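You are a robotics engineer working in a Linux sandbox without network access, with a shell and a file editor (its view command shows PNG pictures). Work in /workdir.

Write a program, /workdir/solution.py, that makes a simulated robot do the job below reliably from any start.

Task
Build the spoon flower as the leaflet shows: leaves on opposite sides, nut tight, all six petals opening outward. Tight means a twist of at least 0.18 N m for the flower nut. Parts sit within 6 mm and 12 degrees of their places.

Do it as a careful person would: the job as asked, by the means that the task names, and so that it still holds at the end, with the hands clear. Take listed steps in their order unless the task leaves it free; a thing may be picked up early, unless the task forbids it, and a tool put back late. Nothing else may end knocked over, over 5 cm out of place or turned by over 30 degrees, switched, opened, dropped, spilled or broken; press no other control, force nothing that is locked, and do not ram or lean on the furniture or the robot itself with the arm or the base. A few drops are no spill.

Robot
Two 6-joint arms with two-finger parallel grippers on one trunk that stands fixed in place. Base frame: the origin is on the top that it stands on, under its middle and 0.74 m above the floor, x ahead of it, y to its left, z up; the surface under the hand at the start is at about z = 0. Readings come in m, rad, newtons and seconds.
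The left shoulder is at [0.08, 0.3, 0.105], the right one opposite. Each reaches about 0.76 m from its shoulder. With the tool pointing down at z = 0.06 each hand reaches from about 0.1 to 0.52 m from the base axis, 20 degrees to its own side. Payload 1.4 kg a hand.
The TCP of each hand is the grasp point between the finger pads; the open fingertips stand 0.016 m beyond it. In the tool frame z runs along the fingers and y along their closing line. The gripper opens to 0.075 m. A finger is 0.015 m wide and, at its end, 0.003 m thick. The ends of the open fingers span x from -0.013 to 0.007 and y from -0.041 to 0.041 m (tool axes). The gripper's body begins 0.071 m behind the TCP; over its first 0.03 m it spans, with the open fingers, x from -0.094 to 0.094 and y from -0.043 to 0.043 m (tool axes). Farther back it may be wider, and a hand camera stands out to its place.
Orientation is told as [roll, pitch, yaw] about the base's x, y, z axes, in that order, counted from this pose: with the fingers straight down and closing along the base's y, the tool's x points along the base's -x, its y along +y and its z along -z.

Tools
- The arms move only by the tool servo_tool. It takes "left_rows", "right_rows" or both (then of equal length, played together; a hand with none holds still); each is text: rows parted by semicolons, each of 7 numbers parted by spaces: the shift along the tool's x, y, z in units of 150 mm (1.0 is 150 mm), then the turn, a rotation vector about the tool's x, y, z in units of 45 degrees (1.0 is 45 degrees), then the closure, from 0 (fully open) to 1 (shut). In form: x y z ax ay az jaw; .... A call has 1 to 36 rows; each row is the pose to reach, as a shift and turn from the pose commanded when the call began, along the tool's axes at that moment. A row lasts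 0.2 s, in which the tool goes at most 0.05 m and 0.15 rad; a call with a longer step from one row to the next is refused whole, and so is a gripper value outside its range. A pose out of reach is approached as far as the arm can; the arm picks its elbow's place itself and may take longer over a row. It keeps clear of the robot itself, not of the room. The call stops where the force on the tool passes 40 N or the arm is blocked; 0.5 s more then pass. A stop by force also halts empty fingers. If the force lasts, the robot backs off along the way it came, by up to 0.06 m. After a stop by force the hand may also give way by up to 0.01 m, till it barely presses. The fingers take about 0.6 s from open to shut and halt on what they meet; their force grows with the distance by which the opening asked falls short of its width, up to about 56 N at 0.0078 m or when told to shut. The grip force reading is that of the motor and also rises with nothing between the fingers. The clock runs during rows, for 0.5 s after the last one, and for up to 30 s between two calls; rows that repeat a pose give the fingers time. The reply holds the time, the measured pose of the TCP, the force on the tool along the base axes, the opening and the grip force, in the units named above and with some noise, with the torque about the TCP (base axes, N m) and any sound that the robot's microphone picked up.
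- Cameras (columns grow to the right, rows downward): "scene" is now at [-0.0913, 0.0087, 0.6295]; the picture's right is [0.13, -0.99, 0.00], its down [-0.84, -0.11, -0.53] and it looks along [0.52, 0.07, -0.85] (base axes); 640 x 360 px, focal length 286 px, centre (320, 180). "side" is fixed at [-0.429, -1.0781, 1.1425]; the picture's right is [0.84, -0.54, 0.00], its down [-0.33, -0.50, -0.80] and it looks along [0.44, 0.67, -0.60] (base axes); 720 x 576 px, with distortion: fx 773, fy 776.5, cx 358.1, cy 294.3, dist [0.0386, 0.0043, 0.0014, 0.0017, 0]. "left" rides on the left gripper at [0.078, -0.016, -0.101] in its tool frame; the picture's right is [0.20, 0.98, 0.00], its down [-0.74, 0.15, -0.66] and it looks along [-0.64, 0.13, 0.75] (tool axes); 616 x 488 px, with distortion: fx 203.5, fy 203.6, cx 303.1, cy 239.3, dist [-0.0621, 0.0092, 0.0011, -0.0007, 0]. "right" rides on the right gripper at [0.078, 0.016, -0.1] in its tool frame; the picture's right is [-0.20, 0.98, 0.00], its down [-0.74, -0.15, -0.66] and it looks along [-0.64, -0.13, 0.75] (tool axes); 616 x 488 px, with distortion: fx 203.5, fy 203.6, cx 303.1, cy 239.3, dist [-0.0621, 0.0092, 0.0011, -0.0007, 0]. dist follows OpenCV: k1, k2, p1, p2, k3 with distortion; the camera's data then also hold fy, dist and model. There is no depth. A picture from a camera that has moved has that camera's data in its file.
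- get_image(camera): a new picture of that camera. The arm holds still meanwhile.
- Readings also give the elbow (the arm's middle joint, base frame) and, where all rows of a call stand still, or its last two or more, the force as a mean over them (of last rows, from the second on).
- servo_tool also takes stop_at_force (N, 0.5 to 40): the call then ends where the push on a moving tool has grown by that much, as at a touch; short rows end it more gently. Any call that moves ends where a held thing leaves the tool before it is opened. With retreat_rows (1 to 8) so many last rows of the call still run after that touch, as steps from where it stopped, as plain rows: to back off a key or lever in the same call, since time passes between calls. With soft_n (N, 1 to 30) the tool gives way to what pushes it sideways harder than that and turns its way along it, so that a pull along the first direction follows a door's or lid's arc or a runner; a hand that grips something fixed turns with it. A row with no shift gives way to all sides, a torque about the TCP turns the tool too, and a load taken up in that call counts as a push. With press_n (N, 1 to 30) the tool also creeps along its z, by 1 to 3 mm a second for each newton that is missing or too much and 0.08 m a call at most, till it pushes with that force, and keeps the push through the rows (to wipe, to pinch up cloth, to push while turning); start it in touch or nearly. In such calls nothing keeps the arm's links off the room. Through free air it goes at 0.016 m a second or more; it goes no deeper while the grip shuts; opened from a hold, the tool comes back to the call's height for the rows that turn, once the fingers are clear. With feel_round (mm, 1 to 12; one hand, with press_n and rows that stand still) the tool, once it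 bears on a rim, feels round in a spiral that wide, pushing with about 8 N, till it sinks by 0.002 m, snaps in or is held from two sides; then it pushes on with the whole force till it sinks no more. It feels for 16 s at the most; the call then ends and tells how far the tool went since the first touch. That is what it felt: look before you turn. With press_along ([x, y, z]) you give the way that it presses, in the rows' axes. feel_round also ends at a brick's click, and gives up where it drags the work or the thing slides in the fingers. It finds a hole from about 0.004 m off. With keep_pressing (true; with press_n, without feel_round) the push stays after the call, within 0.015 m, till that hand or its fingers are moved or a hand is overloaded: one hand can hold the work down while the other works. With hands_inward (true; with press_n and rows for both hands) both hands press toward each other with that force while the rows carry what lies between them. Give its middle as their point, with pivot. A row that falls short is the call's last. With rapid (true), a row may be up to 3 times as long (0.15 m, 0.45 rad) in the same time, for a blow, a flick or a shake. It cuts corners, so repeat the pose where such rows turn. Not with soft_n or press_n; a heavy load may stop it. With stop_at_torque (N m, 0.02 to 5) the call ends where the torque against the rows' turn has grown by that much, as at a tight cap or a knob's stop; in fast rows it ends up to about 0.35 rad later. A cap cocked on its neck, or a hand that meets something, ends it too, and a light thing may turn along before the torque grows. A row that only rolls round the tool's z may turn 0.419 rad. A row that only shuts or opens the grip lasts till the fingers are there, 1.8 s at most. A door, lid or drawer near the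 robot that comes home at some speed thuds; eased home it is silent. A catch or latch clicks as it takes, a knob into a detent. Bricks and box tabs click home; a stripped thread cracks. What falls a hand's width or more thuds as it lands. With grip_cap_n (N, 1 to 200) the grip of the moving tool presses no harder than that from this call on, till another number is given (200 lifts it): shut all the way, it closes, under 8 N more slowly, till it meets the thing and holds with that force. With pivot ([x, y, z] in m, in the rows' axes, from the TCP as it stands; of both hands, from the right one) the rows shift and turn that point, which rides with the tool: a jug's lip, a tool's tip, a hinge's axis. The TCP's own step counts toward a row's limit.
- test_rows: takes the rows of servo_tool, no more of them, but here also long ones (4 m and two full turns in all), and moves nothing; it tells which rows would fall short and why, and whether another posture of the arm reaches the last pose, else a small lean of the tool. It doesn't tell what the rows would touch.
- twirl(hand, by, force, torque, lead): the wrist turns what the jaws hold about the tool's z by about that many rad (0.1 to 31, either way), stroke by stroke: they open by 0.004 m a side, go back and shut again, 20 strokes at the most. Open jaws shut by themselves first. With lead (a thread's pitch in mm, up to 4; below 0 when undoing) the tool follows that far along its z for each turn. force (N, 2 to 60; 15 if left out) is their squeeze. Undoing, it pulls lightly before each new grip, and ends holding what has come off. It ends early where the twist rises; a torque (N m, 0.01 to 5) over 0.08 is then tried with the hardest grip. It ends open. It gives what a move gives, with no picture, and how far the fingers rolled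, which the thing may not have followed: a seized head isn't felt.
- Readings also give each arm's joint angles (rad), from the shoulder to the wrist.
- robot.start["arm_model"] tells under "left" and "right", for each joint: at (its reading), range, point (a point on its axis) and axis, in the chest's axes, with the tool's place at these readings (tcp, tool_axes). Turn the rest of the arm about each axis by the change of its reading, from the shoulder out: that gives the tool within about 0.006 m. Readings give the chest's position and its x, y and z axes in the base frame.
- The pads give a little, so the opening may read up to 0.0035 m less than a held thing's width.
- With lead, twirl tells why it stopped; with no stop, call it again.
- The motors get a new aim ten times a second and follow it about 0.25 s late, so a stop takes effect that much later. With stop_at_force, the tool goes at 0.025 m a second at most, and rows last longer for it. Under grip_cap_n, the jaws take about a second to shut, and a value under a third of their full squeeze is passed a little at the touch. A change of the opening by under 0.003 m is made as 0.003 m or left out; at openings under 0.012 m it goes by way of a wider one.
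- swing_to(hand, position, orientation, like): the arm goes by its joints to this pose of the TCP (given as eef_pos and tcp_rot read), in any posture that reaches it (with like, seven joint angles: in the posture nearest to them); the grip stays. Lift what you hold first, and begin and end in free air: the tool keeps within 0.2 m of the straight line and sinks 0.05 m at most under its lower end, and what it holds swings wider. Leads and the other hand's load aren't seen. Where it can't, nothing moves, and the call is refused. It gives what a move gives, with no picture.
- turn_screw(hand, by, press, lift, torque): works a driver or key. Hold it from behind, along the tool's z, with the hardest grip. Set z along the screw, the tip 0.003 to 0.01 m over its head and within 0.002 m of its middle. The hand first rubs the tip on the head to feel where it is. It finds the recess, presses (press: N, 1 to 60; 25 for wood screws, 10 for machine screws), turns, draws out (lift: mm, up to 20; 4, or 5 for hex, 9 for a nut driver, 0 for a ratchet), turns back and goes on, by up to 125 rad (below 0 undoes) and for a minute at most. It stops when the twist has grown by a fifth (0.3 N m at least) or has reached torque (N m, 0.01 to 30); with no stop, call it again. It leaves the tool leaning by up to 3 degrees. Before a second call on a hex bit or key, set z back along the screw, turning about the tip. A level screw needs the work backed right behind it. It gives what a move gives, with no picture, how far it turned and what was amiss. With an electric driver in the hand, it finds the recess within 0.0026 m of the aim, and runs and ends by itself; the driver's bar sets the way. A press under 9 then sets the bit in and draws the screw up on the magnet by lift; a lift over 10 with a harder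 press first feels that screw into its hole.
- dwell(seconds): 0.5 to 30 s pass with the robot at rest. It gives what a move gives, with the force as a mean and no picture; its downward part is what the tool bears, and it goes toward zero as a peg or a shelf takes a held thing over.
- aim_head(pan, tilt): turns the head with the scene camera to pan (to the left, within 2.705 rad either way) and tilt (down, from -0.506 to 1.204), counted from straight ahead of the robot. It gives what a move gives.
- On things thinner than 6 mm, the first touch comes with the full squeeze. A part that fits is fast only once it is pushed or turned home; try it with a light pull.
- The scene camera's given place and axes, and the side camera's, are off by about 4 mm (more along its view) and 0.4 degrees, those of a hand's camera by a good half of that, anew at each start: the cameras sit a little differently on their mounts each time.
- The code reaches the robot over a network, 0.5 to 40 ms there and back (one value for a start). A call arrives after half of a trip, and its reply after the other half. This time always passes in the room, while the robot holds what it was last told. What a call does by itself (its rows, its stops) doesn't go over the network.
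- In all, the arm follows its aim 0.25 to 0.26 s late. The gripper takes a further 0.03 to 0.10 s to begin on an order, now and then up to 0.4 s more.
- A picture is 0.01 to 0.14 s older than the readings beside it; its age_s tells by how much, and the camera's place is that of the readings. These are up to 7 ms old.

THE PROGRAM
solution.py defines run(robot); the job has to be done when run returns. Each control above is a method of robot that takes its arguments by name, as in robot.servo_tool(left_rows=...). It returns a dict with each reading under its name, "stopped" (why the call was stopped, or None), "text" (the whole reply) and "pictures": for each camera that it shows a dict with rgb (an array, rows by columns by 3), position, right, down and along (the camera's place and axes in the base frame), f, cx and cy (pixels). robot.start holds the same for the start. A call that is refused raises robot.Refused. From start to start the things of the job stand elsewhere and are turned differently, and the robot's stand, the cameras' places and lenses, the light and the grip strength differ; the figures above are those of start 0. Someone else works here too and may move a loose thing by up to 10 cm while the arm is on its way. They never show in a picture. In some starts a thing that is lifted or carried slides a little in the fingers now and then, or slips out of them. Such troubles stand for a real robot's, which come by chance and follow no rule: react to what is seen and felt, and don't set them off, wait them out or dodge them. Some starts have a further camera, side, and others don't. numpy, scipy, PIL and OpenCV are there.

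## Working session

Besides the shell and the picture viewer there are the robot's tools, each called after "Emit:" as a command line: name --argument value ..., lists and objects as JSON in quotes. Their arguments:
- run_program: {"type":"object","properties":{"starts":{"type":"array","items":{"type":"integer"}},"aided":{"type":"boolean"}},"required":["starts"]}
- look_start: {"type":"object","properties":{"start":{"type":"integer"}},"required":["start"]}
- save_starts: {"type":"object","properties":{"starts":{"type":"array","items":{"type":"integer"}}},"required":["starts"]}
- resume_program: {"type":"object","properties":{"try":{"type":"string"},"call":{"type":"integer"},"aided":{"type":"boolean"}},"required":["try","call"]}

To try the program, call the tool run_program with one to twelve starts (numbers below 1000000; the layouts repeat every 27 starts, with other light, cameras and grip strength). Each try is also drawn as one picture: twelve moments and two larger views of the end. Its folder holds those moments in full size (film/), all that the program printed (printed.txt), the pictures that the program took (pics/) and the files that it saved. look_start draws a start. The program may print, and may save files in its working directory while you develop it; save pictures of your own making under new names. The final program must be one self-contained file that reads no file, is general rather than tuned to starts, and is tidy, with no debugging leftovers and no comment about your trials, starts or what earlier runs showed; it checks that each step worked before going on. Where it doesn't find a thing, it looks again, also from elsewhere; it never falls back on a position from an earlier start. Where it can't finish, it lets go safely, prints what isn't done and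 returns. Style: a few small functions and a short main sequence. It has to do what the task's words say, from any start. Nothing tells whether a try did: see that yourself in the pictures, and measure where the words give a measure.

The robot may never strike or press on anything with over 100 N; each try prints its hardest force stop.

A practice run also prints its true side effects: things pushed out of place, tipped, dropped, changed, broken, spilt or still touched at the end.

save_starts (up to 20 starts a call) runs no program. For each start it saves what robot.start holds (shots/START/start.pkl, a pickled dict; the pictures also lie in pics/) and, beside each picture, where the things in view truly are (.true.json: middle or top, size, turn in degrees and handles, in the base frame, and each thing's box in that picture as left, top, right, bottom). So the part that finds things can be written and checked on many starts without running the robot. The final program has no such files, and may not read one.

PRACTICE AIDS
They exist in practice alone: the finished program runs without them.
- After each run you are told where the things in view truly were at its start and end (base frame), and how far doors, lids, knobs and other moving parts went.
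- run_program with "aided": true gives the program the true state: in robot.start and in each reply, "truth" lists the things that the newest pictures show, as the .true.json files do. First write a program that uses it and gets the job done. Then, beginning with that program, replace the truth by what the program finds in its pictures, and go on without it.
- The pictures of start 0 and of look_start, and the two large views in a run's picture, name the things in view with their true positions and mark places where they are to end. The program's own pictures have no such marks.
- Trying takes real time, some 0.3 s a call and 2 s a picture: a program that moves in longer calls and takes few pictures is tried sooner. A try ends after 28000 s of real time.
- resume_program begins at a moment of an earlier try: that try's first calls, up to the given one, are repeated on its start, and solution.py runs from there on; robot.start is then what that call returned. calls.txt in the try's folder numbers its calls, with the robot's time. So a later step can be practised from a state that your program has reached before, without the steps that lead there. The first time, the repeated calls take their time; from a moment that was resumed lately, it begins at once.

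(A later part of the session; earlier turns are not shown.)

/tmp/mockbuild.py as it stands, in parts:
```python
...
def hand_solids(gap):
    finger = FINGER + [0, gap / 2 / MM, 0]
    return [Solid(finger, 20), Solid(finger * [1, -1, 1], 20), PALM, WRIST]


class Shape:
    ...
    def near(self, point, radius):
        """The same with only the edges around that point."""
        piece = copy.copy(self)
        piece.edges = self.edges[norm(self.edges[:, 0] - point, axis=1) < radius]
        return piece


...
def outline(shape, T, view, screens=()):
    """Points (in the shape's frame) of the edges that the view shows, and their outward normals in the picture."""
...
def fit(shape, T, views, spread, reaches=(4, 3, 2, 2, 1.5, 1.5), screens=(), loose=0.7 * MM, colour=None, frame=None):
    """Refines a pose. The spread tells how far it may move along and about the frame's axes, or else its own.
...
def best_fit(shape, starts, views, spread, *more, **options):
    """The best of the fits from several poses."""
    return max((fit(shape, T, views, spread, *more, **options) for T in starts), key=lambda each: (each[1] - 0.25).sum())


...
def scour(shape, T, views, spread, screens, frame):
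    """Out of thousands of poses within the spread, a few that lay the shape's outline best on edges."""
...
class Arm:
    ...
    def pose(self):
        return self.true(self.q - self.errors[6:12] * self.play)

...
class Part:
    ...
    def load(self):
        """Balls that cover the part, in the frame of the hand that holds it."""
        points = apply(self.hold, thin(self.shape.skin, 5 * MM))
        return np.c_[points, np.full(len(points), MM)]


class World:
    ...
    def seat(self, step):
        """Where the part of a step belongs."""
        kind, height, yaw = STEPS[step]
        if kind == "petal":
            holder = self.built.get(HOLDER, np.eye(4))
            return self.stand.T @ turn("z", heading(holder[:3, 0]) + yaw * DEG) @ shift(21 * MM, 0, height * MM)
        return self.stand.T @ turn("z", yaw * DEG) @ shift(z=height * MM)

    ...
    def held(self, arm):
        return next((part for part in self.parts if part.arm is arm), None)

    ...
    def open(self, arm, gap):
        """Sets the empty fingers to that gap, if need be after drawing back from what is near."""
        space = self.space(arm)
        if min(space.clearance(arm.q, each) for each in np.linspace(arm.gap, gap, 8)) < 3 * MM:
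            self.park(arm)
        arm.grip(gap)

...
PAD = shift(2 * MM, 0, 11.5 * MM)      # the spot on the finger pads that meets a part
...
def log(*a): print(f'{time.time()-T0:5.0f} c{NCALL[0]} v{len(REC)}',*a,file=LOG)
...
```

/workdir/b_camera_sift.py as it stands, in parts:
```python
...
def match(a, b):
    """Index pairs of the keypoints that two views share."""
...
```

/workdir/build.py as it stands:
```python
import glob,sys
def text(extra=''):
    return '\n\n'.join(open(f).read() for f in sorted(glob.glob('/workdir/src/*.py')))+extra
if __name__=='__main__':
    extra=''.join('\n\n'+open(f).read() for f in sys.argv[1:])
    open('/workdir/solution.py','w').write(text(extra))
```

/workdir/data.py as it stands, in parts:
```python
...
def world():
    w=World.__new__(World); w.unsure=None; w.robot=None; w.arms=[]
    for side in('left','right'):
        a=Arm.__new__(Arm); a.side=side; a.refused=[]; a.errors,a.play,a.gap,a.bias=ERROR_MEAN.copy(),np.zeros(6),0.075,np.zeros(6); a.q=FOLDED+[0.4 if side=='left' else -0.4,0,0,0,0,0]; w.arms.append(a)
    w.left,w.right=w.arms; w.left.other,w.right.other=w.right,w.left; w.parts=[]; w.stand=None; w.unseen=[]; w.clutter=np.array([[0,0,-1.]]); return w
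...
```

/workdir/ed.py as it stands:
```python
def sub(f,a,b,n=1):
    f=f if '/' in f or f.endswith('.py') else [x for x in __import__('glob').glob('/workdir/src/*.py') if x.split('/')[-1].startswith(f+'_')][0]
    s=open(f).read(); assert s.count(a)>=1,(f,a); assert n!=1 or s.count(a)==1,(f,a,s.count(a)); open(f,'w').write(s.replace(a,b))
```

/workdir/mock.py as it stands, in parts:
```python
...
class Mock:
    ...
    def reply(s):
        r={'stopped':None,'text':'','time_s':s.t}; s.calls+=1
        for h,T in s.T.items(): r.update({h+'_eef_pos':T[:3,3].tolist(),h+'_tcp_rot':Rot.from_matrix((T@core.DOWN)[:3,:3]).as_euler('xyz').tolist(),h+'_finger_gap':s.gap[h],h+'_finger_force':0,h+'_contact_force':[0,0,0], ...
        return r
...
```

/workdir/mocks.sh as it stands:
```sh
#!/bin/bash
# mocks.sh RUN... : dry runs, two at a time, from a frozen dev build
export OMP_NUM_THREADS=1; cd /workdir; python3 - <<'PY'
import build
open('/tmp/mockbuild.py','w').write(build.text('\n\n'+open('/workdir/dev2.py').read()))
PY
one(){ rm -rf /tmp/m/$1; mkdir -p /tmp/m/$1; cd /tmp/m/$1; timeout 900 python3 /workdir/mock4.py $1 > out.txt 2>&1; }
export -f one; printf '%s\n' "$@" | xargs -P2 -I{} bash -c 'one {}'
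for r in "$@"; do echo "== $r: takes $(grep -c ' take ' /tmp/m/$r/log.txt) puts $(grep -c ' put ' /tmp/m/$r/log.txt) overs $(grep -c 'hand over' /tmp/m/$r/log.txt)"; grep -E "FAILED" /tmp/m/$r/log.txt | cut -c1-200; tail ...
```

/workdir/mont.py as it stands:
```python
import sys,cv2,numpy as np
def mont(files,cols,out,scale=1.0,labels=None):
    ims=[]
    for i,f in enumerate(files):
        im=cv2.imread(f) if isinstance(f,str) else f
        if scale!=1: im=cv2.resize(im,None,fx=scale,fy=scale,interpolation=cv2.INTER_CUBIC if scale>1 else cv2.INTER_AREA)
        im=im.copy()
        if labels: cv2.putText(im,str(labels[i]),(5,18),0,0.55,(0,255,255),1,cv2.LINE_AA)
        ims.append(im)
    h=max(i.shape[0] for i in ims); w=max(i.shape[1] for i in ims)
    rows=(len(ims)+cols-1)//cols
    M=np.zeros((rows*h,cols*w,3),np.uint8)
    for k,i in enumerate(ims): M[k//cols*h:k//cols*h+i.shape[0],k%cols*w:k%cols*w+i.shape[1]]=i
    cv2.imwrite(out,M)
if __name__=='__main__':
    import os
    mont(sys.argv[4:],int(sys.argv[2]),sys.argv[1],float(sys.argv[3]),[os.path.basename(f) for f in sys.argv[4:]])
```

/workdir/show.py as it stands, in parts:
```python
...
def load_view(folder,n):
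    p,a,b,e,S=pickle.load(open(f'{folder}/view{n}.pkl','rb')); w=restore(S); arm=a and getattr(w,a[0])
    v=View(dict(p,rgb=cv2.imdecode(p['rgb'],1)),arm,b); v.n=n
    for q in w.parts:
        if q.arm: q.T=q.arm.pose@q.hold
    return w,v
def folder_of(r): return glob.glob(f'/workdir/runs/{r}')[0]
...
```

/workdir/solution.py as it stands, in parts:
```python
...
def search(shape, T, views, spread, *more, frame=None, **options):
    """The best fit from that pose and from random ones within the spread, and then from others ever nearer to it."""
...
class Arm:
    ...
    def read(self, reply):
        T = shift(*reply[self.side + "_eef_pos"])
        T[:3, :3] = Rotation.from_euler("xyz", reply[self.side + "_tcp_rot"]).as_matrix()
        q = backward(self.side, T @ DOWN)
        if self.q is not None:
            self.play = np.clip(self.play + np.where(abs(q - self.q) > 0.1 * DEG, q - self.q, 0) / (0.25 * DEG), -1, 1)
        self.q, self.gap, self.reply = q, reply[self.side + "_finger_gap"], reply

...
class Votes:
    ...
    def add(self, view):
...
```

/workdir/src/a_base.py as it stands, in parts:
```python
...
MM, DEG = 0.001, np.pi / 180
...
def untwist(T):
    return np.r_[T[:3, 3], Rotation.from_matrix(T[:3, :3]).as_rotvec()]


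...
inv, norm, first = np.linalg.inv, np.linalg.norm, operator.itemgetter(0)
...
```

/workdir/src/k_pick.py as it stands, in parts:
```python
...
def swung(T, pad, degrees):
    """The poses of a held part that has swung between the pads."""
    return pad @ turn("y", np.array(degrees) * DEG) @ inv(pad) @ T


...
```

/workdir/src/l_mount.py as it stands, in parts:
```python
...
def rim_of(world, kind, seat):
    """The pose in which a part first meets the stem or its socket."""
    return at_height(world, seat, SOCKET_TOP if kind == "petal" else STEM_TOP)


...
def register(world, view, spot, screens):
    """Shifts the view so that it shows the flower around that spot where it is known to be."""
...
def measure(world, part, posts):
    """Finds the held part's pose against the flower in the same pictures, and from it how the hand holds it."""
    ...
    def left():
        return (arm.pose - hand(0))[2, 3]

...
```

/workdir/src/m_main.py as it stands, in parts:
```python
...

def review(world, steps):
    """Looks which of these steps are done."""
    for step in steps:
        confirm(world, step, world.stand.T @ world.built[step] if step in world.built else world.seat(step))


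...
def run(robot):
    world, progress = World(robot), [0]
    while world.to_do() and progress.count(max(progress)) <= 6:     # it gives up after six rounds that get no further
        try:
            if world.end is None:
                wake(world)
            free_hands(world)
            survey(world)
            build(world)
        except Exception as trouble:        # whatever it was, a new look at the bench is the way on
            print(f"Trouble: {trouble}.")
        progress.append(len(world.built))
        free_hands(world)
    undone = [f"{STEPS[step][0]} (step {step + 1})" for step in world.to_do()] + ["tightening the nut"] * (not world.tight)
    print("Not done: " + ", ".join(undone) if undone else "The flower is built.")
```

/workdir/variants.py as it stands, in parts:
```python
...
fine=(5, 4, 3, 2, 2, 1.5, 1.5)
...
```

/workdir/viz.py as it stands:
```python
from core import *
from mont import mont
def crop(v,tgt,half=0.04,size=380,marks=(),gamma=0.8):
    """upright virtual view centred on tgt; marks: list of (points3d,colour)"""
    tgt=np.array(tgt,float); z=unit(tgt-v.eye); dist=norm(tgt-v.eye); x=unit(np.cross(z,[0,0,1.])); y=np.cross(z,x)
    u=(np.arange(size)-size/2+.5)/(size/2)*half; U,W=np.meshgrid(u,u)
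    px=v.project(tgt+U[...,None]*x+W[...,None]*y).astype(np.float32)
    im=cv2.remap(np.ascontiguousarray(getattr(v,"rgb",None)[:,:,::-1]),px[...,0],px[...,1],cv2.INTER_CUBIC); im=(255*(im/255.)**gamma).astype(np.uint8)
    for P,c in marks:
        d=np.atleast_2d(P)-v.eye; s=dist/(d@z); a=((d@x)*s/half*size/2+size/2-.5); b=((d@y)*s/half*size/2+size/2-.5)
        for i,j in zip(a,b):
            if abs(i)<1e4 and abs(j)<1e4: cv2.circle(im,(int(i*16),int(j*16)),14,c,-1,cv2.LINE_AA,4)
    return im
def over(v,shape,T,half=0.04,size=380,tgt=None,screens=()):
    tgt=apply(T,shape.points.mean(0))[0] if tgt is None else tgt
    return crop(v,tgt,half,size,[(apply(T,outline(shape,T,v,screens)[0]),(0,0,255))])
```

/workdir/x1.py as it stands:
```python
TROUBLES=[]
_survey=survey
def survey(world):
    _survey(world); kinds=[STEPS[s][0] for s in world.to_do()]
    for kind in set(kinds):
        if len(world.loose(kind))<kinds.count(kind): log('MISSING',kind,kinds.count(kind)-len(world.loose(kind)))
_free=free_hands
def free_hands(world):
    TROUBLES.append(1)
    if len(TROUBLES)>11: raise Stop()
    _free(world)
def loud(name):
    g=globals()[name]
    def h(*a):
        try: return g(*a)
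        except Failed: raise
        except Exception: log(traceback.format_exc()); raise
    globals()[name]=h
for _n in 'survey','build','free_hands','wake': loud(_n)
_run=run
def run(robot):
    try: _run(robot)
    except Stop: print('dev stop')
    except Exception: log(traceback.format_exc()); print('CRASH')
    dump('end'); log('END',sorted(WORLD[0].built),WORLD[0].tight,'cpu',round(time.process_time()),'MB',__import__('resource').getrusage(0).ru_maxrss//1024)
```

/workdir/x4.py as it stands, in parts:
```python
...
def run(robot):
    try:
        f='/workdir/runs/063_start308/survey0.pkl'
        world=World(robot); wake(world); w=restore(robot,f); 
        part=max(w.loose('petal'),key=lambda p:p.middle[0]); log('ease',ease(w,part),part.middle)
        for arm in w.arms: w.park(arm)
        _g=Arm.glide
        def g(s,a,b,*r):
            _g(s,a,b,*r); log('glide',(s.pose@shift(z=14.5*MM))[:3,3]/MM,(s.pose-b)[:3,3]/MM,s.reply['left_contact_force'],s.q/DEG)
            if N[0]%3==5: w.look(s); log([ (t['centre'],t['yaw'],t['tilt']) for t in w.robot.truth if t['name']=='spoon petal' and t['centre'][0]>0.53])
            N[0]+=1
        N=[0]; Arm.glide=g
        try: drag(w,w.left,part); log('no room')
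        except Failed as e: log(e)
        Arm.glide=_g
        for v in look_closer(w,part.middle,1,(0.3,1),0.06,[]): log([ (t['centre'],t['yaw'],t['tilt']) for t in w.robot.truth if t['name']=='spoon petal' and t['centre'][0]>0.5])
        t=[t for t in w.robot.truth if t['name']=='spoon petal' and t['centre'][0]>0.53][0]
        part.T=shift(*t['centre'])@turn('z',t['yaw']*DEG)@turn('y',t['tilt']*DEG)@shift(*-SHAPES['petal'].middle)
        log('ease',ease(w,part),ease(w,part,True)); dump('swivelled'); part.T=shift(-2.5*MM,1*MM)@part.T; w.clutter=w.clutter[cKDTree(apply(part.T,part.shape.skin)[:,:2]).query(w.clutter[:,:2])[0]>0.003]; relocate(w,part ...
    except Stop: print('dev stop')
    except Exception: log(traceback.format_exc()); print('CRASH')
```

```bash
cd /workdir; cut -c1-220 runs/065_start308/log.txt
```

```text
    7 c177 v3 ease -0.0174535042968284 [0.6  0.65 0.  ]
   18 c187 v3 glide [617.37 683.07  16.04] [ 0.4   1.06 13.95] [-3.4, -3.0, 0.3] [ 37.3   59.45  53.12  25.23  23.52 112.1 ]
   18 c188 v3 glide [606.72 680.26   4.5 ] [3.22 2.01 2.39] [0.4, 2.3, -0.7] [ 36.57  56.14  62.55  17.53  19.84 107.63]
   19 c189 v3 glide [594.23 677.44   4.56] [4.24 2.86 2.44] [2.2, 1.9, 0.7] [ 35.75  52.62  69.54  12.79  15.58 103.14]
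   20 c190 v3 glide [579.87 675.85   4.71] [3.39 4.84 2.57] [2.3, 3.2, -0.1] [35.02 49.56 75.61  8.73 11.05 98.57]
   21 c191 v3 glide [566.   674.62   5.72] [3.07 7.16 3.55] [3.7, 4.6, 0.2] [34.18 47.15 80.16  5.89  6.13 94.08]
   22 c192 v3 glide [552.13 670.86   6.47] [2.72 7.05 4.31] [1.2, 2.6, 1.1] [33.27 44.92 84.1   4.07  1.61 89.7 ]
   24 c193 v3 glide [538.74 667.14   7.02] [2.83 6.98 4.83] [2.0, 1.3, 0.7] [32.35 43.08 87.43  2.56 -2.93 85.31]
   25 c194 v3 glide [532.45 659.69  24.3 ] [ -3.15  -0.22 -12.48] [-0.7, -0.9, -2.0] [32.02 40.28 86.29  8.8  -3.01 85.  ]
   25 c194 v3 a petal was out of reach and has to be found anew
   30 c200 v4    closer 3l0.19 5
   30 c200 v4 [([0.553, 0.636, 0.003], -43.0, 58)]
   30 c200 v4 ease -0.002050243458528035 -0.002050243458528035
   31 c200 v4   better place left 1 
   31 c200 v4   take left petal [550.5 637.    3. ] tilt 23 rel 66 merit -0.3
   41 c213 v5    closed [70 70] gap 5.1 moved [ 1.26 -1.01  1.66  0.25  0.07 -0.22] miss [0.01 0.   1.  ]
   42 c214 v5   put left [242.89  18.56   0.38]
   43 c215 v5 STOP servo_tool stopped in row 8 (left hand): the held thing left the tool; the commanded pose is now the measured one {'left_contact_force': [-0.1, 0.6, 0.3], 'left_wrist_torque': [0.04, 0.0, 0.04], 'left_
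   43 c216 v5 FAILED in put the left arm stopped in row 8 (left hand): the held thing left the tool; the commanded pose is now the measured one ['put', 'move', 'follow', 'travel', '_shook', 'send'] [] []
   43 c216 v5 Traceback (most recent call last):
  File "solution.py", line 2451, in run
    log('ease',ease(w,part),ease(w,part,True)); dump('swivelled'); part.T=shift(-2.5*MM,1*MM)@part.T; w.clutter=w.clutter[cKDTree(apply(part.T,part.shape.skin)[:,:2]).query(w.clutter[:,:2])[0]>0.003]; relocate(w,part,w.l
                                                                                                                                                                                                         ~~~~~~~~^^^^^^^^^^^
  File "solution.py", line 1762, in relocate
    put(world, helper, place)
    ~~~^^^^^^^^^^^^^^^^^^^^^^
  File "solution.py", line 2350, in h
    try: r=g(*a,**k)
           ~^^^^^^^^
  File "solution.py", line 1719, in put
    world.move(arm, UP @ goal)
    ~~~~~~~~~~^^^^^^^^^^^^^^^^
  File "solution.py", line 984, in move
    self.follow(arm, arm.joints(T))
    ~~~~~~~~~~~^^^^^^^^^^^^^^^^^^^^
  File "solution.py", line 971, in follow
    arm.travel(q, functools.partial(space.clearance, gap=arm.gap, load=load))
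    ~~~~~~~~~~^^^^^^^^^^^^^^^^^^^^^^^^^^^^^^^^^^^^^^^^^^^^^^^^^^^^^^^^^^^^^^^
  File "solution.py", line 662, in travel
    self.send(self.q + np.outer(np.r_[share, 1, 1], goal - self.q) + lead, rapid=True)
    ~~~~~~~~~^^^^^^^^^^^^^^^^^^^^^^^^^^^^^^^^^^^^^^^^^^^^^^^^^^^^^^^^^^^^^^^^^^^^^^^^^
  File "solution.py", line 2420, in _shook
    _send(s,path,**k)
    ~~~~~^^^^^^^^^^^^
  File "solution.py", line 646, in send
    raise Failed(f"the {self.side} arm {stop}") if stop else Blocked(f"the {self.side} arm fell short")
<run_path>.Failed: the left arm stopped in row 8 (left hand): the held thing left the tool; the commanded pose is now the measured one
```

```bash
cd /workdir; for r in runs/063_*; do echo $r $(tail -1 $r/calls.txt) $(grep END $r/log.txt | cut -c1-8); done; grep -c "left the tool" runs/060_start146/log.txt; sed -i 's#063_start308/survey0#060_start146/survey0#' x4.py; python3 - <<'E'
from ed import *
sub('m','''def review(world, steps):''','''PATIENCE = 9000     # seconds on the robot's clock after which no fresh attempt is begun


def review(world, steps):''')
sub('m','''        progress.append(len(world.built))
''','''        progress.append(len(world.built))
        if max(arm.reply["time_s"] for arm in world.arms) > PATIENCE:
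            break
''')
E
python3 - <<'E'
import pickle
S=pickle.load(open('/workdir/runs/063_start308/stop633.pkl','rb')); print(S[1].keys(), S[1]['time_s'])
E
python3 build.py dev2.py x4.py
```

```text
runs/063_start298 2006 5347.1 s servo_tool 3326 c2
runs/063_start300 1791 4649.1 s servo_tool 2876 c1
runs/063_start304 3210 8263.9 s servo_tool 5263 c3
runs/063_start308 2849 7788.1 s get_image 5630 c2
runs/063_start312 2279 6239.6 s servo_tool 4347 c2
runs/063_start318 1773 4561.2 s servo_tool 2810 c1
runs/063_start319 3327 8207.8 s servo_tool 5617 c3
runs/063_start320 2122 5576.9 s servo_tool 3564 c2
runs/063_start321 1677 4346.5 s servo_tool 2784 c1
0
dict_keys(['stopped', 'text', 'time_s', 'left_eef_pos', 'left_tcp_rot', 'left_contact_force', 'left_wrist_torque', 'left_finger_gap', 'left_finger_force', 'left_joint angles', 'left_elbow', 'right_eef_pos', 'right_tcp_rot', 'right_contact_force', 'right_wrist_torque', 'right_finger_gap', 'right_finger_force', 'right_joint angles', 'right_elbow', "left joints allow a turn about the tool's z of", 'chest position', 'chest axes', 'head pan, tilt', 'stopped in row 8 (left hand)']) 1671.8
```

Emit:
run_program --starts '[146]' --aided true

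```text
start 146: the program ran to its end; ended at 186 s after 72 calls; force stops 0; side effects: none; picture: runs/066_start146/film.png
truly, at the start (base frame, m): stem sleeve middle [0.228, 0.373, 0.018], turned 68.0 degrees; stem sleeve middle [0.42, 0.196, 0.028], turned 146.0 degrees; stem sleeve middle [0.191, 0.32, 0.018], turned -87.0 degrees; spoon leaf middle [0.184, 0.078, 0.012], turned -23.0 degrees; spoon leaf middle [0.144, 0.386, 0.012], turned -140.0 degrees; petal holder middle [0.376, 0.059, 0.009], turned 80.0 degrees; centre disc middle [0.272, 0.454, 0.004], turned 75.0 degrees; spoon petal middle [0.274, 0.671, 0.003], turned 170.0 degrees; spoon petal middle [0.606, 0.649, 0.003], turned -70.0 degrees; spoon petal middle [0.078, 0.584, 0.003], turned -164.0 degrees; spoon petal middle [0.358, 0.525, 0.015], turned -44.0 degrees; spoon petal middle [0.484, 0.371, 0.003], turned 1.0 degrees; spoon petal middle [0.454, 0.572, 0.013], turned -44.0 degrees; flower nut middle [0.125, 0.508, 0.013], turned 95.0 degrees; guard nut middle [0.368, -0.278, 0.108], turned -90.0 degrees; roller guard middle [0.368, -0.23, 0.106], turned -90.0 degrees
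truly, at the end (base frame, m): stem sleeve middle [0.228, 0.373, 0.018], turned 68.0 degrees; stem sleeve middle [0.42, 0.196, 0.028], turned 146.0 degrees; stem sleeve middle [0.191, 0.32, 0.018], turned -87.0 degrees; spoon leaf middle [0.184, 0.078, 0.012], turned -23.0 degrees; spoon leaf middle [0.144, 0.386, 0.012], turned -140.0 degrees; petal holder middle [0.376, 0.059, 0.009], turned 80.0 degrees; centre disc middle [0.272, 0.454, 0.004], turned 75.0 degrees; spoon petal middle [0.274, 0.671, 0.003], turned 170.0 degrees; spoon petal middle [0.216, -0.047, 0.003], turned -141.0 degrees; spoon petal middle [0.078, 0.584, 0.003], turned -164.0 degrees; spoon petal middle [0.358, 0.525, 0.015], turned -44.0 degrees; spoon petal middle [0.484, 0.371, 0.003], turned 1.0 degrees; spoon petal middle [0.454, 0.572, 0.013], turned -44.0 degrees; flower nut middle [0.125, 0.508, 0.013], turned 95.0 degrees; wire spool middle [0.38, -0.1, 0.068], turned -90.0 degrees; spool nut middle [0.38, -0.1, 0.098], turned -90.0 degrees
```

```bash
cd /workdir; cut -c1-200 runs/066_start146/log.txt | head -30; python3 build.py dev2.py x1.py; ./mocks.sh 062_start170 063_start319
```

```text
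    7 c166 v3 ease -0.018510323737780783 [0.6  0.65 0.  ]
   18 c176 v3 glide [617.23 687.65  16.98] [ 1.18  4.02 11.9 ] [-1.9, -2.2, 1.3] [39.27 62.18 47.59 27.12 30.5  99.16]
   19 c177 v3 glide [605.7  682.96   3.13] [ 3.09  3.13 -2.03] [3.2, 2.6, -0.1] [38.67 57.35 60.8  16.55 27.23 94.82]
   20 c178 v3 glide [592.2  680.42   2.86] [ 3.17  4.27 -2.2 ] [4.4, 3.3, 0.2] [38.03 53.33 68.55 11.6  22.95 90.66]
   21 c179 v3 glide [577.65 674.32   3.53] [ 2.19  1.93 -1.43] [0.4, 0.9, -1.4] [37.19 49.35 75.79  7.54 18.75 86.53]
   22 c180 v3 glide [565.96 672.71   4.51] [ 3.95  3.98 -0.52] [3.4, 2.3, -1.8] [36.52 46.66 81.14  3.51 14.61 82.75]
   22 c181 v3 glide [553.38 669.17   5.12] [4.83 4.1  0.02] [3.1, 2.2, 0.4] [35.65 44.07 86.25 -0.07 10.14 78.87]
   24 c182 v3 glide [539.86 664.12   5.12] [4.78 2.8  0.03] [0.6, 0.2, -0.6] [34.79 41.66 90.66 -2.41  5.96 75.  ]
   25 c183 v3 glide [536.56 662.77  34.62] [ 1.62  1.39 -5.35] [-0.3, 0.3, -0.7] [34.65 38.29 88.65  3.52  5.33 74.69]
   25 c183 v3 a petal was out of reach and has to be found anew
   30 c190 v4    closer 3l0.19 6
   30 c190 v4 [([0.559, 0.632, 0.003], -37.0, 58)]
   31 c190 v4 ease -0.003751152696870908 -0.003751152696870908
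   31 c190 v4   better place left 1 
   31 c190 v4   take left petal [556.5 633.    3. ] tilt 23 rel 66 merit -2.3
   48 c209 v5    closed [71 71] gap 5.0 moved [ 0.82 -1.64  1.01  0.53  0.06 -0.34] miss [-0.2   0.    1.29]
   50 c210 v5   put left [247.92 -21.45   0.38]
   68 c225 v6    closer 5l0.16 3
== 062_start170: takes 20 puts 6 overs 4
The flower is built.
calls 886 sim 2516.700000000007 real 84.32221674919128
MB 220
== 063_start319: takes 20 puts 6 overs 3
The flower is built.
calls 840 sim 2312.3000000000084 real 80.14166283607483
MB 219
```

```bash
cd /workdir; sed -i 's/^PATIENCE = 9000 /PATIENCE = 8000 /' src/m_main.py; python3 build.py; python3 -m pyflakes solution.py 2>&1 | head; python3 - <<'E'
import ast,builtins,collections,re
s=open('/workdir/solution.py').read(); t=ast.parse(s)
loads=collections.Counter(n.id for n in ast.walk(t) if isinstance(n,ast.Name) and isinstance(n.ctx,ast.Load))
attrs=collections.Counter(n.attr for n in ast.walk(t) if isinstance(n,ast.Attribute) and isinstance(n.ctx,ast.Load))
defined=set(dir(builtins))
for n in ast.walk(t):
    if isinstance(n,(ast.FunctionDef,ast.ClassDef)):
        defined.add(n.name)
        if not loads[n.name] and not attrs[n.name] and not n.name.startswith('__'): print('unused def',n.name)
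    elif isinstance(n,ast.Name) and isinstance(n.ctx,ast.Store):
        defined.add(n.id)
        if not loads[n.id] and n.id!='_': print('unused var',n.id,n.lineno)
    elif isinstance(n,ast.arg): defined.add(n.arg)
    elif isinstance(n,ast.alias):
        k=(n.asname or n.name).split('.')[0]; defined.add(k)
        if not loads[k]: print('unused import',k)
    elif isinstance(n,ast.ExceptHandler) and n.name: defined.add(n.name)
print('undefined',set(loads)-defined)
import symtable
top=symtable.symtable(s,'s','exec'); G={x.get_name() for x in top.get_symbols() if x.is_assigned() or x.is_imported() or x.is_namespace()}|set(dir(builtins))
def walk(tb):
    for x in tb.get_symbols():
        if x.is_global() and x.is_referenced() and x.get_name() not in G: print('global?',tb.get_name(),x.get_name())
    for c in tb.get_children(): walk(c)
walk(top)
print(len(s.splitlines()),'lines; longest',max(map(len,s.splitlines())))
for i,l in enumerate(s.splitlines()):
    if re.search(r'print\(|open\(|pickle|truth|start \d|trial|debug|TODO',l) and 'world.open' not in l: print(i+1,l[:150])
E
tail -60 solution.py; python3 -c "
import numpy as np
r=np.random.default_rng(int(__import__('time').time())); print(sorted(r.choice(np.arange(1000,100000),9,replace=False).tolist()))"
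```

```text
python3.13: No module named pyflakes
unused def run
undefined set()
2312 lines; longest 147
989     def open(self, arm, gap):
1525     votes, poses, trials = Votes(views, world.edge, world.end), [], []
1538         trials.append(things)
1540     things = max(trials, key=lambda things: sum(thing.score for thing in things))
2305             print(f"Trouble: {trouble}.")
2312     print("Not done: " + ", ".join(undone) if undone else "The flower is built.")
PATIENCE = 8000     # seconds on the robot's clock after which no fresh attempt is begun


def review(world, steps):
    """Looks which of these steps are done."""
    for step in steps:
        confirm(world, step, world.stand.T @ world.built[step] if step in world.built else world.seat(step))


def free_hands(world):
    """Sets down what the hands still hold and draws them back."""
    for arm in world.arms:
        part, gripping = world.held(arm), arm.jaw == 1 and arm.gap > 1.2 * MM
        if part and not gripping:
            world.parts.remove(part)
        elif gripping and not part:
            arm.let_go(arm.gap + SPARE / 2, LIFT)
    for arm in filter(world.held, world.arms):
        put_away(world, arm)
    for arm in world.arms:
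        world.park(arm)


def build(world):
    """Takes the steps that are left, in the leaflet's order."""
    if LEAF not in world.built:
        choose_sides(world)
    review(world, [step for step in world.to_do()[:1] if missing(world, STEPS[step][0])])     # its part may be on already
    for part in world.parts[len(FIXTURES):]:
        now, arm = ease(world, part), world.arms[int(part.middle[1] < 0)]
        if part.kind == "petal" and now < -8 * MM and norm(part.middle - SHOULDER[arm.side]) > 0.58:
            drag(world, arm, part)
        if ease(world, part, later=True) < min(now - MM, -2 * MM):      # the flower would shut it off
            relocate(world, part, world.left, grasps(part.kind)[0], later=True)
    for step in range(len(STEPS)):
        if step not in world.built:
            mount(world, step)
        if step == NUT and not world.tight:
            tighten(world)
    review(world, range(NUT + 1, len(STEPS) - 1))


def run(robot):
    world, progress = World(robot), [0]
    while world.to_do() and progress.count(max(progress)) <= 6:     # it gives up after six rounds that get no further
        try:
            if world.end is None:
                wake(world)
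            free_hands(world)
            survey(world)
            build(world)
        except Exception as trouble:        # whatever it was, a new look at the bench is the way on
            print(f"Trouble: {trouble}.")
        progress.append(len(world.built))
        if max(arm.reply["time_s"] for arm in world.arms) > PATIENCE:
            break
        free_hands(world)
    undone = [f"{STEPS[step][0]} (step {step + 1})" for step in world.to_do()] + ["tightening the nut"] * (not world.tight)
    print("Not done: " + ", ".join(undone) if undone else "The flower is built.")
[19079, 27954, 30239, 34771, 66795, 72829, 76330, 77865, 82420]
```

```bash
cd /workdir; cp -r src old/src_v18; cat t85.py; grep -n -A62 "^def fit" src/d_fit.py
```

```text
"""replay the measures of the petals of some steps: t85.py 'PAT,PAT' steps N [variant file]"""
from show import *
import re,data
G=measure.__globals__
if len(sys.argv)>4: exec(open(sys.argv[4]).read(),G)
ALL=[]
for f in sorted(sum((glob.glob(f'runs/{p}') for p in sys.argv[1].split(',')),[])):
    seqs=[];pv=0
    for l in open(f+'/log.txt'):
        m=re.match(r' *\d+ c(\d+) v(\d+) (.*)',l)
        if not m: continue
        v=int(m[2]); t=m[3].strip()
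        if t.startswith('MOUNT'): step,kind=t.split()[1:3]
        if t.startswith('enter') and step in sys.argv[2].split(','): seqs.append((step,[]))
        if t.startswith('measure') and step in sys.argv[2].split(','): seqs[-1][1].append(range(pv,v))
        pv=v
    for step,seq in seqs:
        hold=None; E=[]; drift=np.zeros(3)
        for ns in seq[:int(sys.argv[3])]:
            W=[load_view(f,n) for n in ns]; w=W[0][0]; views=[v for _,v in W]; p=w.held(w.left); p.drift=drift
            if hold is not None: p.hold=hold
            it=iter(views); w.look=lambda a:next(it); w.follow=lambda *a:None
            try: T=G['measure'](w,p,[w.right.pose]*(len(ns)-1))
            except Failed as e: E.append([20,20,20,20]); continue
            hold=p.hold; drift=p.drift; S=pickle.load(open(f'{f}/view{ns[0]}.pkl','rb'))[4]['truth']+pickle.load(open(f'{f}/view{ns[-1]}.pkl','rb'))[4]['truth']
            mid=apply(T,p.shape.middle)[0]; t=min((t for t in S if NAME.get(t['name'])==p.kind),key=lambda t:norm(mid-t['centre']),default=None); st=[t for t in S if t['name']=='flower stand']
            if t and st and norm(mid-t['centre'])<0.02: E.append(np.r_[(t['centre']-mid+apply(w.stand.T,[0,0,0.0945])[0]-st[0]['centre'])/MM,np.arccos(T[2,2].clip(-1,1))/DEG-t['tilt']])
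        E=np.array(E).reshape(-1,4)
        if len(E): ALL.append(E); print(f[5:],step,' '.join(f'{np.hypot(*e[:2]):.1f}' for e in E),'mean',E.mean(0).round(1),'sd',E.std(0).round(1),flush=True)
E=np.vstack(ALL); print('ALL rms',np.sqrt((E**2).mean(0)).round(2),'mean',E.mean(0).round(2),'>2.5mm',(np.hypot(E[:,0],E[:,1])>2.5).sum(),'of',len(E),'sd',np.mean([e.std(0) for e in ALL],0).round(2))
104:def fit(shape, T, views, spread, reaches=(4, 3, 2, 2, 1.5, 1.5), screens=(), loose=0.7 * MM, colour=None, frame=None):
105-    """Refines a pose. The spread tells how far it may move along and about the frame's axes, or else its own.
106-    Each camera may be off by loose across its ray, and then by more along it, since a thing's size tells little of
107-    its distance. Returns the pose and how well each of its edge points is met."""
108-    start, offsets, middle = T, np.zeros((len(views), 3)), apply(T, shape.edges[:, 0].mean(0))[0]
109-    axes = adjoint(np.eye(4) if frame is None else inv(T) @ frame) * spread
110-    rays = [(middle - view.eye) * (0.05 if loose else 0) for view in views]
111-    doubts = [(loose + 1e-6) ** 2 * np.eye(3) + np.outer(ray, ray) for ray in rays]
112-    weight = inv(block_diag(axes @ axes.T, *doubts))
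113-    for reach in reaches:
114-        H, g, found = weight.copy(), -weight @ np.r_[untwist(inv(start) @ T), offsets.ravel()], [np.zeros(1)]
115-        for k, view in enumerate(views):
116-            seen = shift(*offsets[k]) @ T
117-            A, b, met = evidence(shape, seen, view, reach, screens, colour)
118-            M = np.c_[adjoint(seen), np.kron(np.eye(len(views))[k], np.eye(6, 3))]
119-            H, g, found = H + M.T @ A @ M, g + M.T @ b, found + [met]
120-        change = np.linalg.solve(H, g)
121-        T, offsets = T @ twist(change[:6]), offsets + change[6:].reshape(-1, 3)
122-    return T, np.concatenate(found)
123-
124-
125-def best_fit(shape, starts, views, spread, *more, **options):
126-    """The best of the fits from several poses."""
127-    return max((fit(shape, T, views, spread, *more, **options) for T in starts), key=lambda each: (each[1] - 0.25).sum())
128-
129-
130-def search(shape, T, views, spread, *more, frame=None, **options):
131-    """The best fit from that pose and from random ones within the spread, and then from others ever nearer to it."""
132-    frame = T if frame is None else frame
133-    for scale in 1, 0.6, 0.3:
134-        starts = [T] + [frame @ twist(jolt) @ inv(frame) @ T for jolt in RNG.normal(0, scale, (8, 6)) * spread]
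135-        T, met = best_fit(shape, starts, views, spread, *more, frame=frame, **options)
136-    return T, met
137-
138-
139-def scour(shape, T, views, spread, screens, frame):
140-    """Out of thousands of poses within the spread, a few that lay the shape's outline best on edges."""
141-    def moved(jolts):
142-        return np.array([frame @ twist(jolt * spread) @ inv(frame) @ T for jolt in jolts])
143-
144-    def on_edges(view, points, normals):
145-        pixels, maps = view.project(apply(T, points)), edge_maps(view)
146-        pixels = pixels + np.tensordot(jolts, view.project(apply(moved(np.eye(6)), points)) - pixels, 1)
147-        (x, y), direction = np.moveaxis((pixels + 0.5).astype(int), -1, 0), np.round(heading(normals) * 8 / np.pi).astype(int) % 8
148-        met = maps.take((direction * maps.shape[1] + y) * maps.shape[2] + x, mode="clip").sum(1) / 255
149-        return met - 0.002 * len(points) * (jolts ** 2).sum(1)
150-
151-    outlines, jolts = [(view, *outline(shape, T, view, screens)) for view in views], RNG.normal(size=(8000, 6))
152-    for scale, keep in (0.3, 80), (0.2, 40), (0.1, 20), (0, 200):
153-        best = jolts[np.argsort(-sum(on_edges(*each) for each in outlines))[:keep]]
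154-        jolts = np.r_[best, RNG.normal(best.repeat(30, 0), scale)]
155-    return moved(best[np.sort(np.unique(best.round(), axis=0, return_index=True)[1])[:6]])
156-
157-
158-def calibrate(world, views, things, reaches):
159-    """Adjusts the things' poses and the arms' errors together till all pictures agree.
160-    Once a part has been mounted with them, the errors stay as they are."""
161-    arms, starts = world.arms, [thing.T for thing in things]
162-    means = [arm.errors if world.built else ERROR_MEAN for arm in arms]
163-    blocks = [error_weight(arm.side) * (1e8 if world.built else 1) for arm in arms] + [np.diag(JOINT_NOISE ** -2)] * len(views)
164-    blocks += [np.diag(thing.spread ** -2) for thing in things]
165-    weight, cuts = block_diag(*blocks), np.cumsum([len(block) for block in blocks])[:-1]
166-    column = dict(zip([*arms, *views, *things], np.split(np.arange(len(weight)), cuts)))
```

```bash
cd /workdir; export OMP_NUM_THREADS=1; cat > t101.py <<'E'
"""replay far-stand measures, printing the base fit and the alternatives: t101.py RUN step seqno"""
from show import *
import re
G=measure.__globals__
f=folder_of(sys.argv[1]); seqs=[];pv=0
for l in open(f+'/log.txt'):
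    m=re.match(r' *\d+ c(\d+) v(\d+) (.*)',l)
    if not m: continue
    v=int(m[2]); t=m[3].strip()
    if t.startswith('MOUNT'): step,kind=t.split()[1:3]
    if t.startswith('enter') and step in sys.argv[2].split(','): seqs.append((step,[]))
    if t.startswith('measure') and step in sys.argv[2].split(','): seqs[-1][1].append(range(pv,v))
    pv=v
U=np.array([MM]*3+[DEG]*3)
for k in map(int,sys.argv[3].split(',')):
    step,seq=seqs[k]; hold=None; print('seq',k,'step',step)
    for ns in seq[:int(sys.argv[4])]:
        W=[load_view(f,n) for n in ns]; w=W[0][0]; views=[v for _,v in W]; part=w.held(w.left); left=w.left
        if hold is None: hold=part.hold; h0=hold
        pad,T,hand=left.pose@PAD,left.pose@hold,(hand_solids(left.gap),left.pose)
        seen=[register(w,v,T[:3,3],[hand,(part.shape.solids,T)]) for v in views]
        options=dict(screens=[hand,(w.stand.shape.solids,w.stand.T)],loose=0.25*MM,frame=pad); fine,turns=(5,4,3,2,2,1.5,1.5),np.array([0.01,2,0.01])*DEG
        rim=rim_of(w,'petal',w.seat(int(step)))
        def say(r): return f"{r[1].mean():.2f} {(untwist(inv(rim)@r[0])/U).round(1)}"
        base=fit(part.shape,T,views,np.r_[[2*MM]*3,turns],fine,**options)
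        sw=best_fit(part.shape,swung(base[0],pad,(-24,-13,-6,0,6,13,24)),views,np.r_[4*MM,2*MM,4*MM,turns+[0,4*DEG,0]],(12,7)+fine,**options)
        spread=np.repeat([1.2*MM,2.5*DEG],3); sc=best_fit(part.shape,scour(part.shape,base[0],views,spread,options['screens'],pad),views,spread,fine[2:],**options)
        print(list(ns)[0],np.round(seen,2),[len(outline(part.shape,T,v,options['screens'])[0]) for v in views],'kin',(untwist(inv(rim)@left.pose@h0)/U).round(1)[:3],'| base',say(base),'| sw',say(sw),'| sc',say(sc))
        best=max([sw,sc],key=lambda r:r[1].mean()); r=best if base[1].mean()<0.6 and best[1].mean()>base[1].mean()+0.035 else base
        T=fit(part.shape.near(0,22*MM),r[0],views,[MM]*3+[1e-4]*3,fine[-4:],options['screens'],0.1*MM)[0]; hold=inv(left.pose)@T
E
(timeout 100 python3 t101.py 063_start319 11 3 9 > /tmp/a.txt) & timeout 100 python3 t101.py 063_start304 11,13 0 8; wait; cat /tmp/a.txt; python3 show.py 063_start319 485 490 110 3 >/dev/null
```

```text
seq 0 step 11
338 [0.46 0.49 0.47] [127, 54, 122] kin [-0.5  0.4  8.9] | base 0.38 [-0.2 -0.8  7.3  1.3  0.1 -1. ] | sw 0.41 [ 0.6 -1.1  7.1  2.4  0.1 -1.8] | sc 0.47 [-0.1 -2.4  7.5 -0.3  0.6 -4.2]
341 [0.53 0.48 0.47] [119, 114, 60] kin [-0.7  2.   6.1] | base 0.50 [-0.9 -0.2  4.1  0.2  0.2 -0.7] | sw 0.50 [-0.8  0.1  4.2  0.7  0.2 -1. ] | sc 0.53 [-3.7  3.2  4.1  3.3  2.4 -2.3]
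344 [0.51 0.51 0.47] [116, 66, 122] kin [0.8 2.4 6.3] | base 0.47 [-0.3  0.1  4.1  0.1  0.1 -0.2] | sw 0.48 [ 0.3 -3.9  4.3 -3.5 -0.4  2.4] | sc 0.48 [-2.5  2.9  5.2  1.8  2.1 -1.9]
347 [0.51 0.47 0.49] [110, 109, 68] kin [ 2.5  2.  -0.7] | base 0.55 [ 0.6  0.8 -2.5  0.7 -0.2 -0.4] | sw 0.55 [ 0.7  1.5 -2.2  1.2 -0.1 -0.8] | sc 0.56 [ 0.3  0.3 -2.   0.1  0.2  0.2]
seq 3 step 11
485 [0.58 0.51 0.47] [131, 62, 60] kin [ 0.9 -0.9  8.9] | base 0.44 [ 1.  -1.2  9.1  0.7 -0.1 -0.5] | sw 0.49 [-0.7 -5.9  9.  -4.7 -0.3  3.4] | sc 0.54 [ 0.  -3.9  9.9 -1.8  0.5 -2.5]
488 [0.58 0.47 0.52] [127, 51, 47] kin [1.3 2.  3.8] | base 0.57 [ 0.3 -1.8  3.4  0.1 -0.  -0. ] | sw 0.62 [-0.4  3.1  2.7  5.4  0.5 -3.8] | sc 0.58 [-0.6 -2.4  2.1  1.1  0.3  0.6]
491 [0.62 0.5  0.49] [110, 51, 62] kin [ 1.2 -0.5  5.1] | base 0.57 [-0.3 -0.6  3.8  0.2 -0.1  0. ] | sw 0.56 [-0.3  5.3  4.4  6.4  0.5 -4.4] | sc 0.59 [-2.4 -0.7  3.7 -0.1  1.2  0.8]
494 [0.62 0.48 0.54] [90, 70, 42] kin [ 2.   0.7 -2.1] | base 0.59 [-0.5  1.5 -3.1  0.5 -0.2  0.1] | sw 0.62 [-1.6 -6.4 -5.9 -4.1 -0.7  3.3] | sc 0.63 [-3.1  7.5 -1.3  3.4  2.3 -1.3]
497 [0.61 0.53 0.49] [81, 45, 60] kin [ 2.4 -0.  -2.1] | base 0.60 [-2.7  5.7 -1.8  1.2  1.  -0.7] | sw 0.60 [-3.1  5.  -2.3  1.1  1.  -0.6] | sc 0.61 [-2.8  5.4 -1.9  1.1  1.1 -0.6]
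500 [0.63 0.5  0.51] [110, 60, 51] kin [ 4.7 -5.   3.5] | base 0.56 [-0.8  0.8  2.7  1.   0.4 -0.8] | sw 0.59 [-0.1 -7.3  2.5 -4.7 -0.1  3. ] | sc 0.62 [ 1.8 -3.6  2.8 -1.3 -1.2  1. ]
503 [0.61 0.51 0.48] [104, 49, 60] kin [ 1.8 -2.6  5.2] | base 0.60 [-1.5  0.1  5.  -1.9  0.3  1.1] | sw 0.62 [-2.1 -9.7  2.8 -7.9 -0.2  5.3] | sc 0.62 [-0.2 -4.4  4.4 -5.  -0.9  3.1]
506 [0.61 0.49 0.53] [108, 61, 53] kin [ 3.2 -2.4  5.4] | base 0.55 [-0.3 -1.1  4.6 -1.6  0.3  1.2] | sw 0.60 [ 0.  -7.1  4.2 -6.3 -0.1  4.5] | sc 0.57 [-1.7  1.3  4.6  0.3  1.4  0. ]
509 [0.64 0.52 0.49] [125, 54, 61] kin [3.  4.6 6.2] | base 0.58 [-0.6 -2.5  4.  -1.9  0.2  1.2] | sw 0.63 [-1.1  4.5  3.8  4.8  0.8 -3.5] | sc 0.61 [-0.5 -2.5  4.3 -1.9  0.3  2.3]
```

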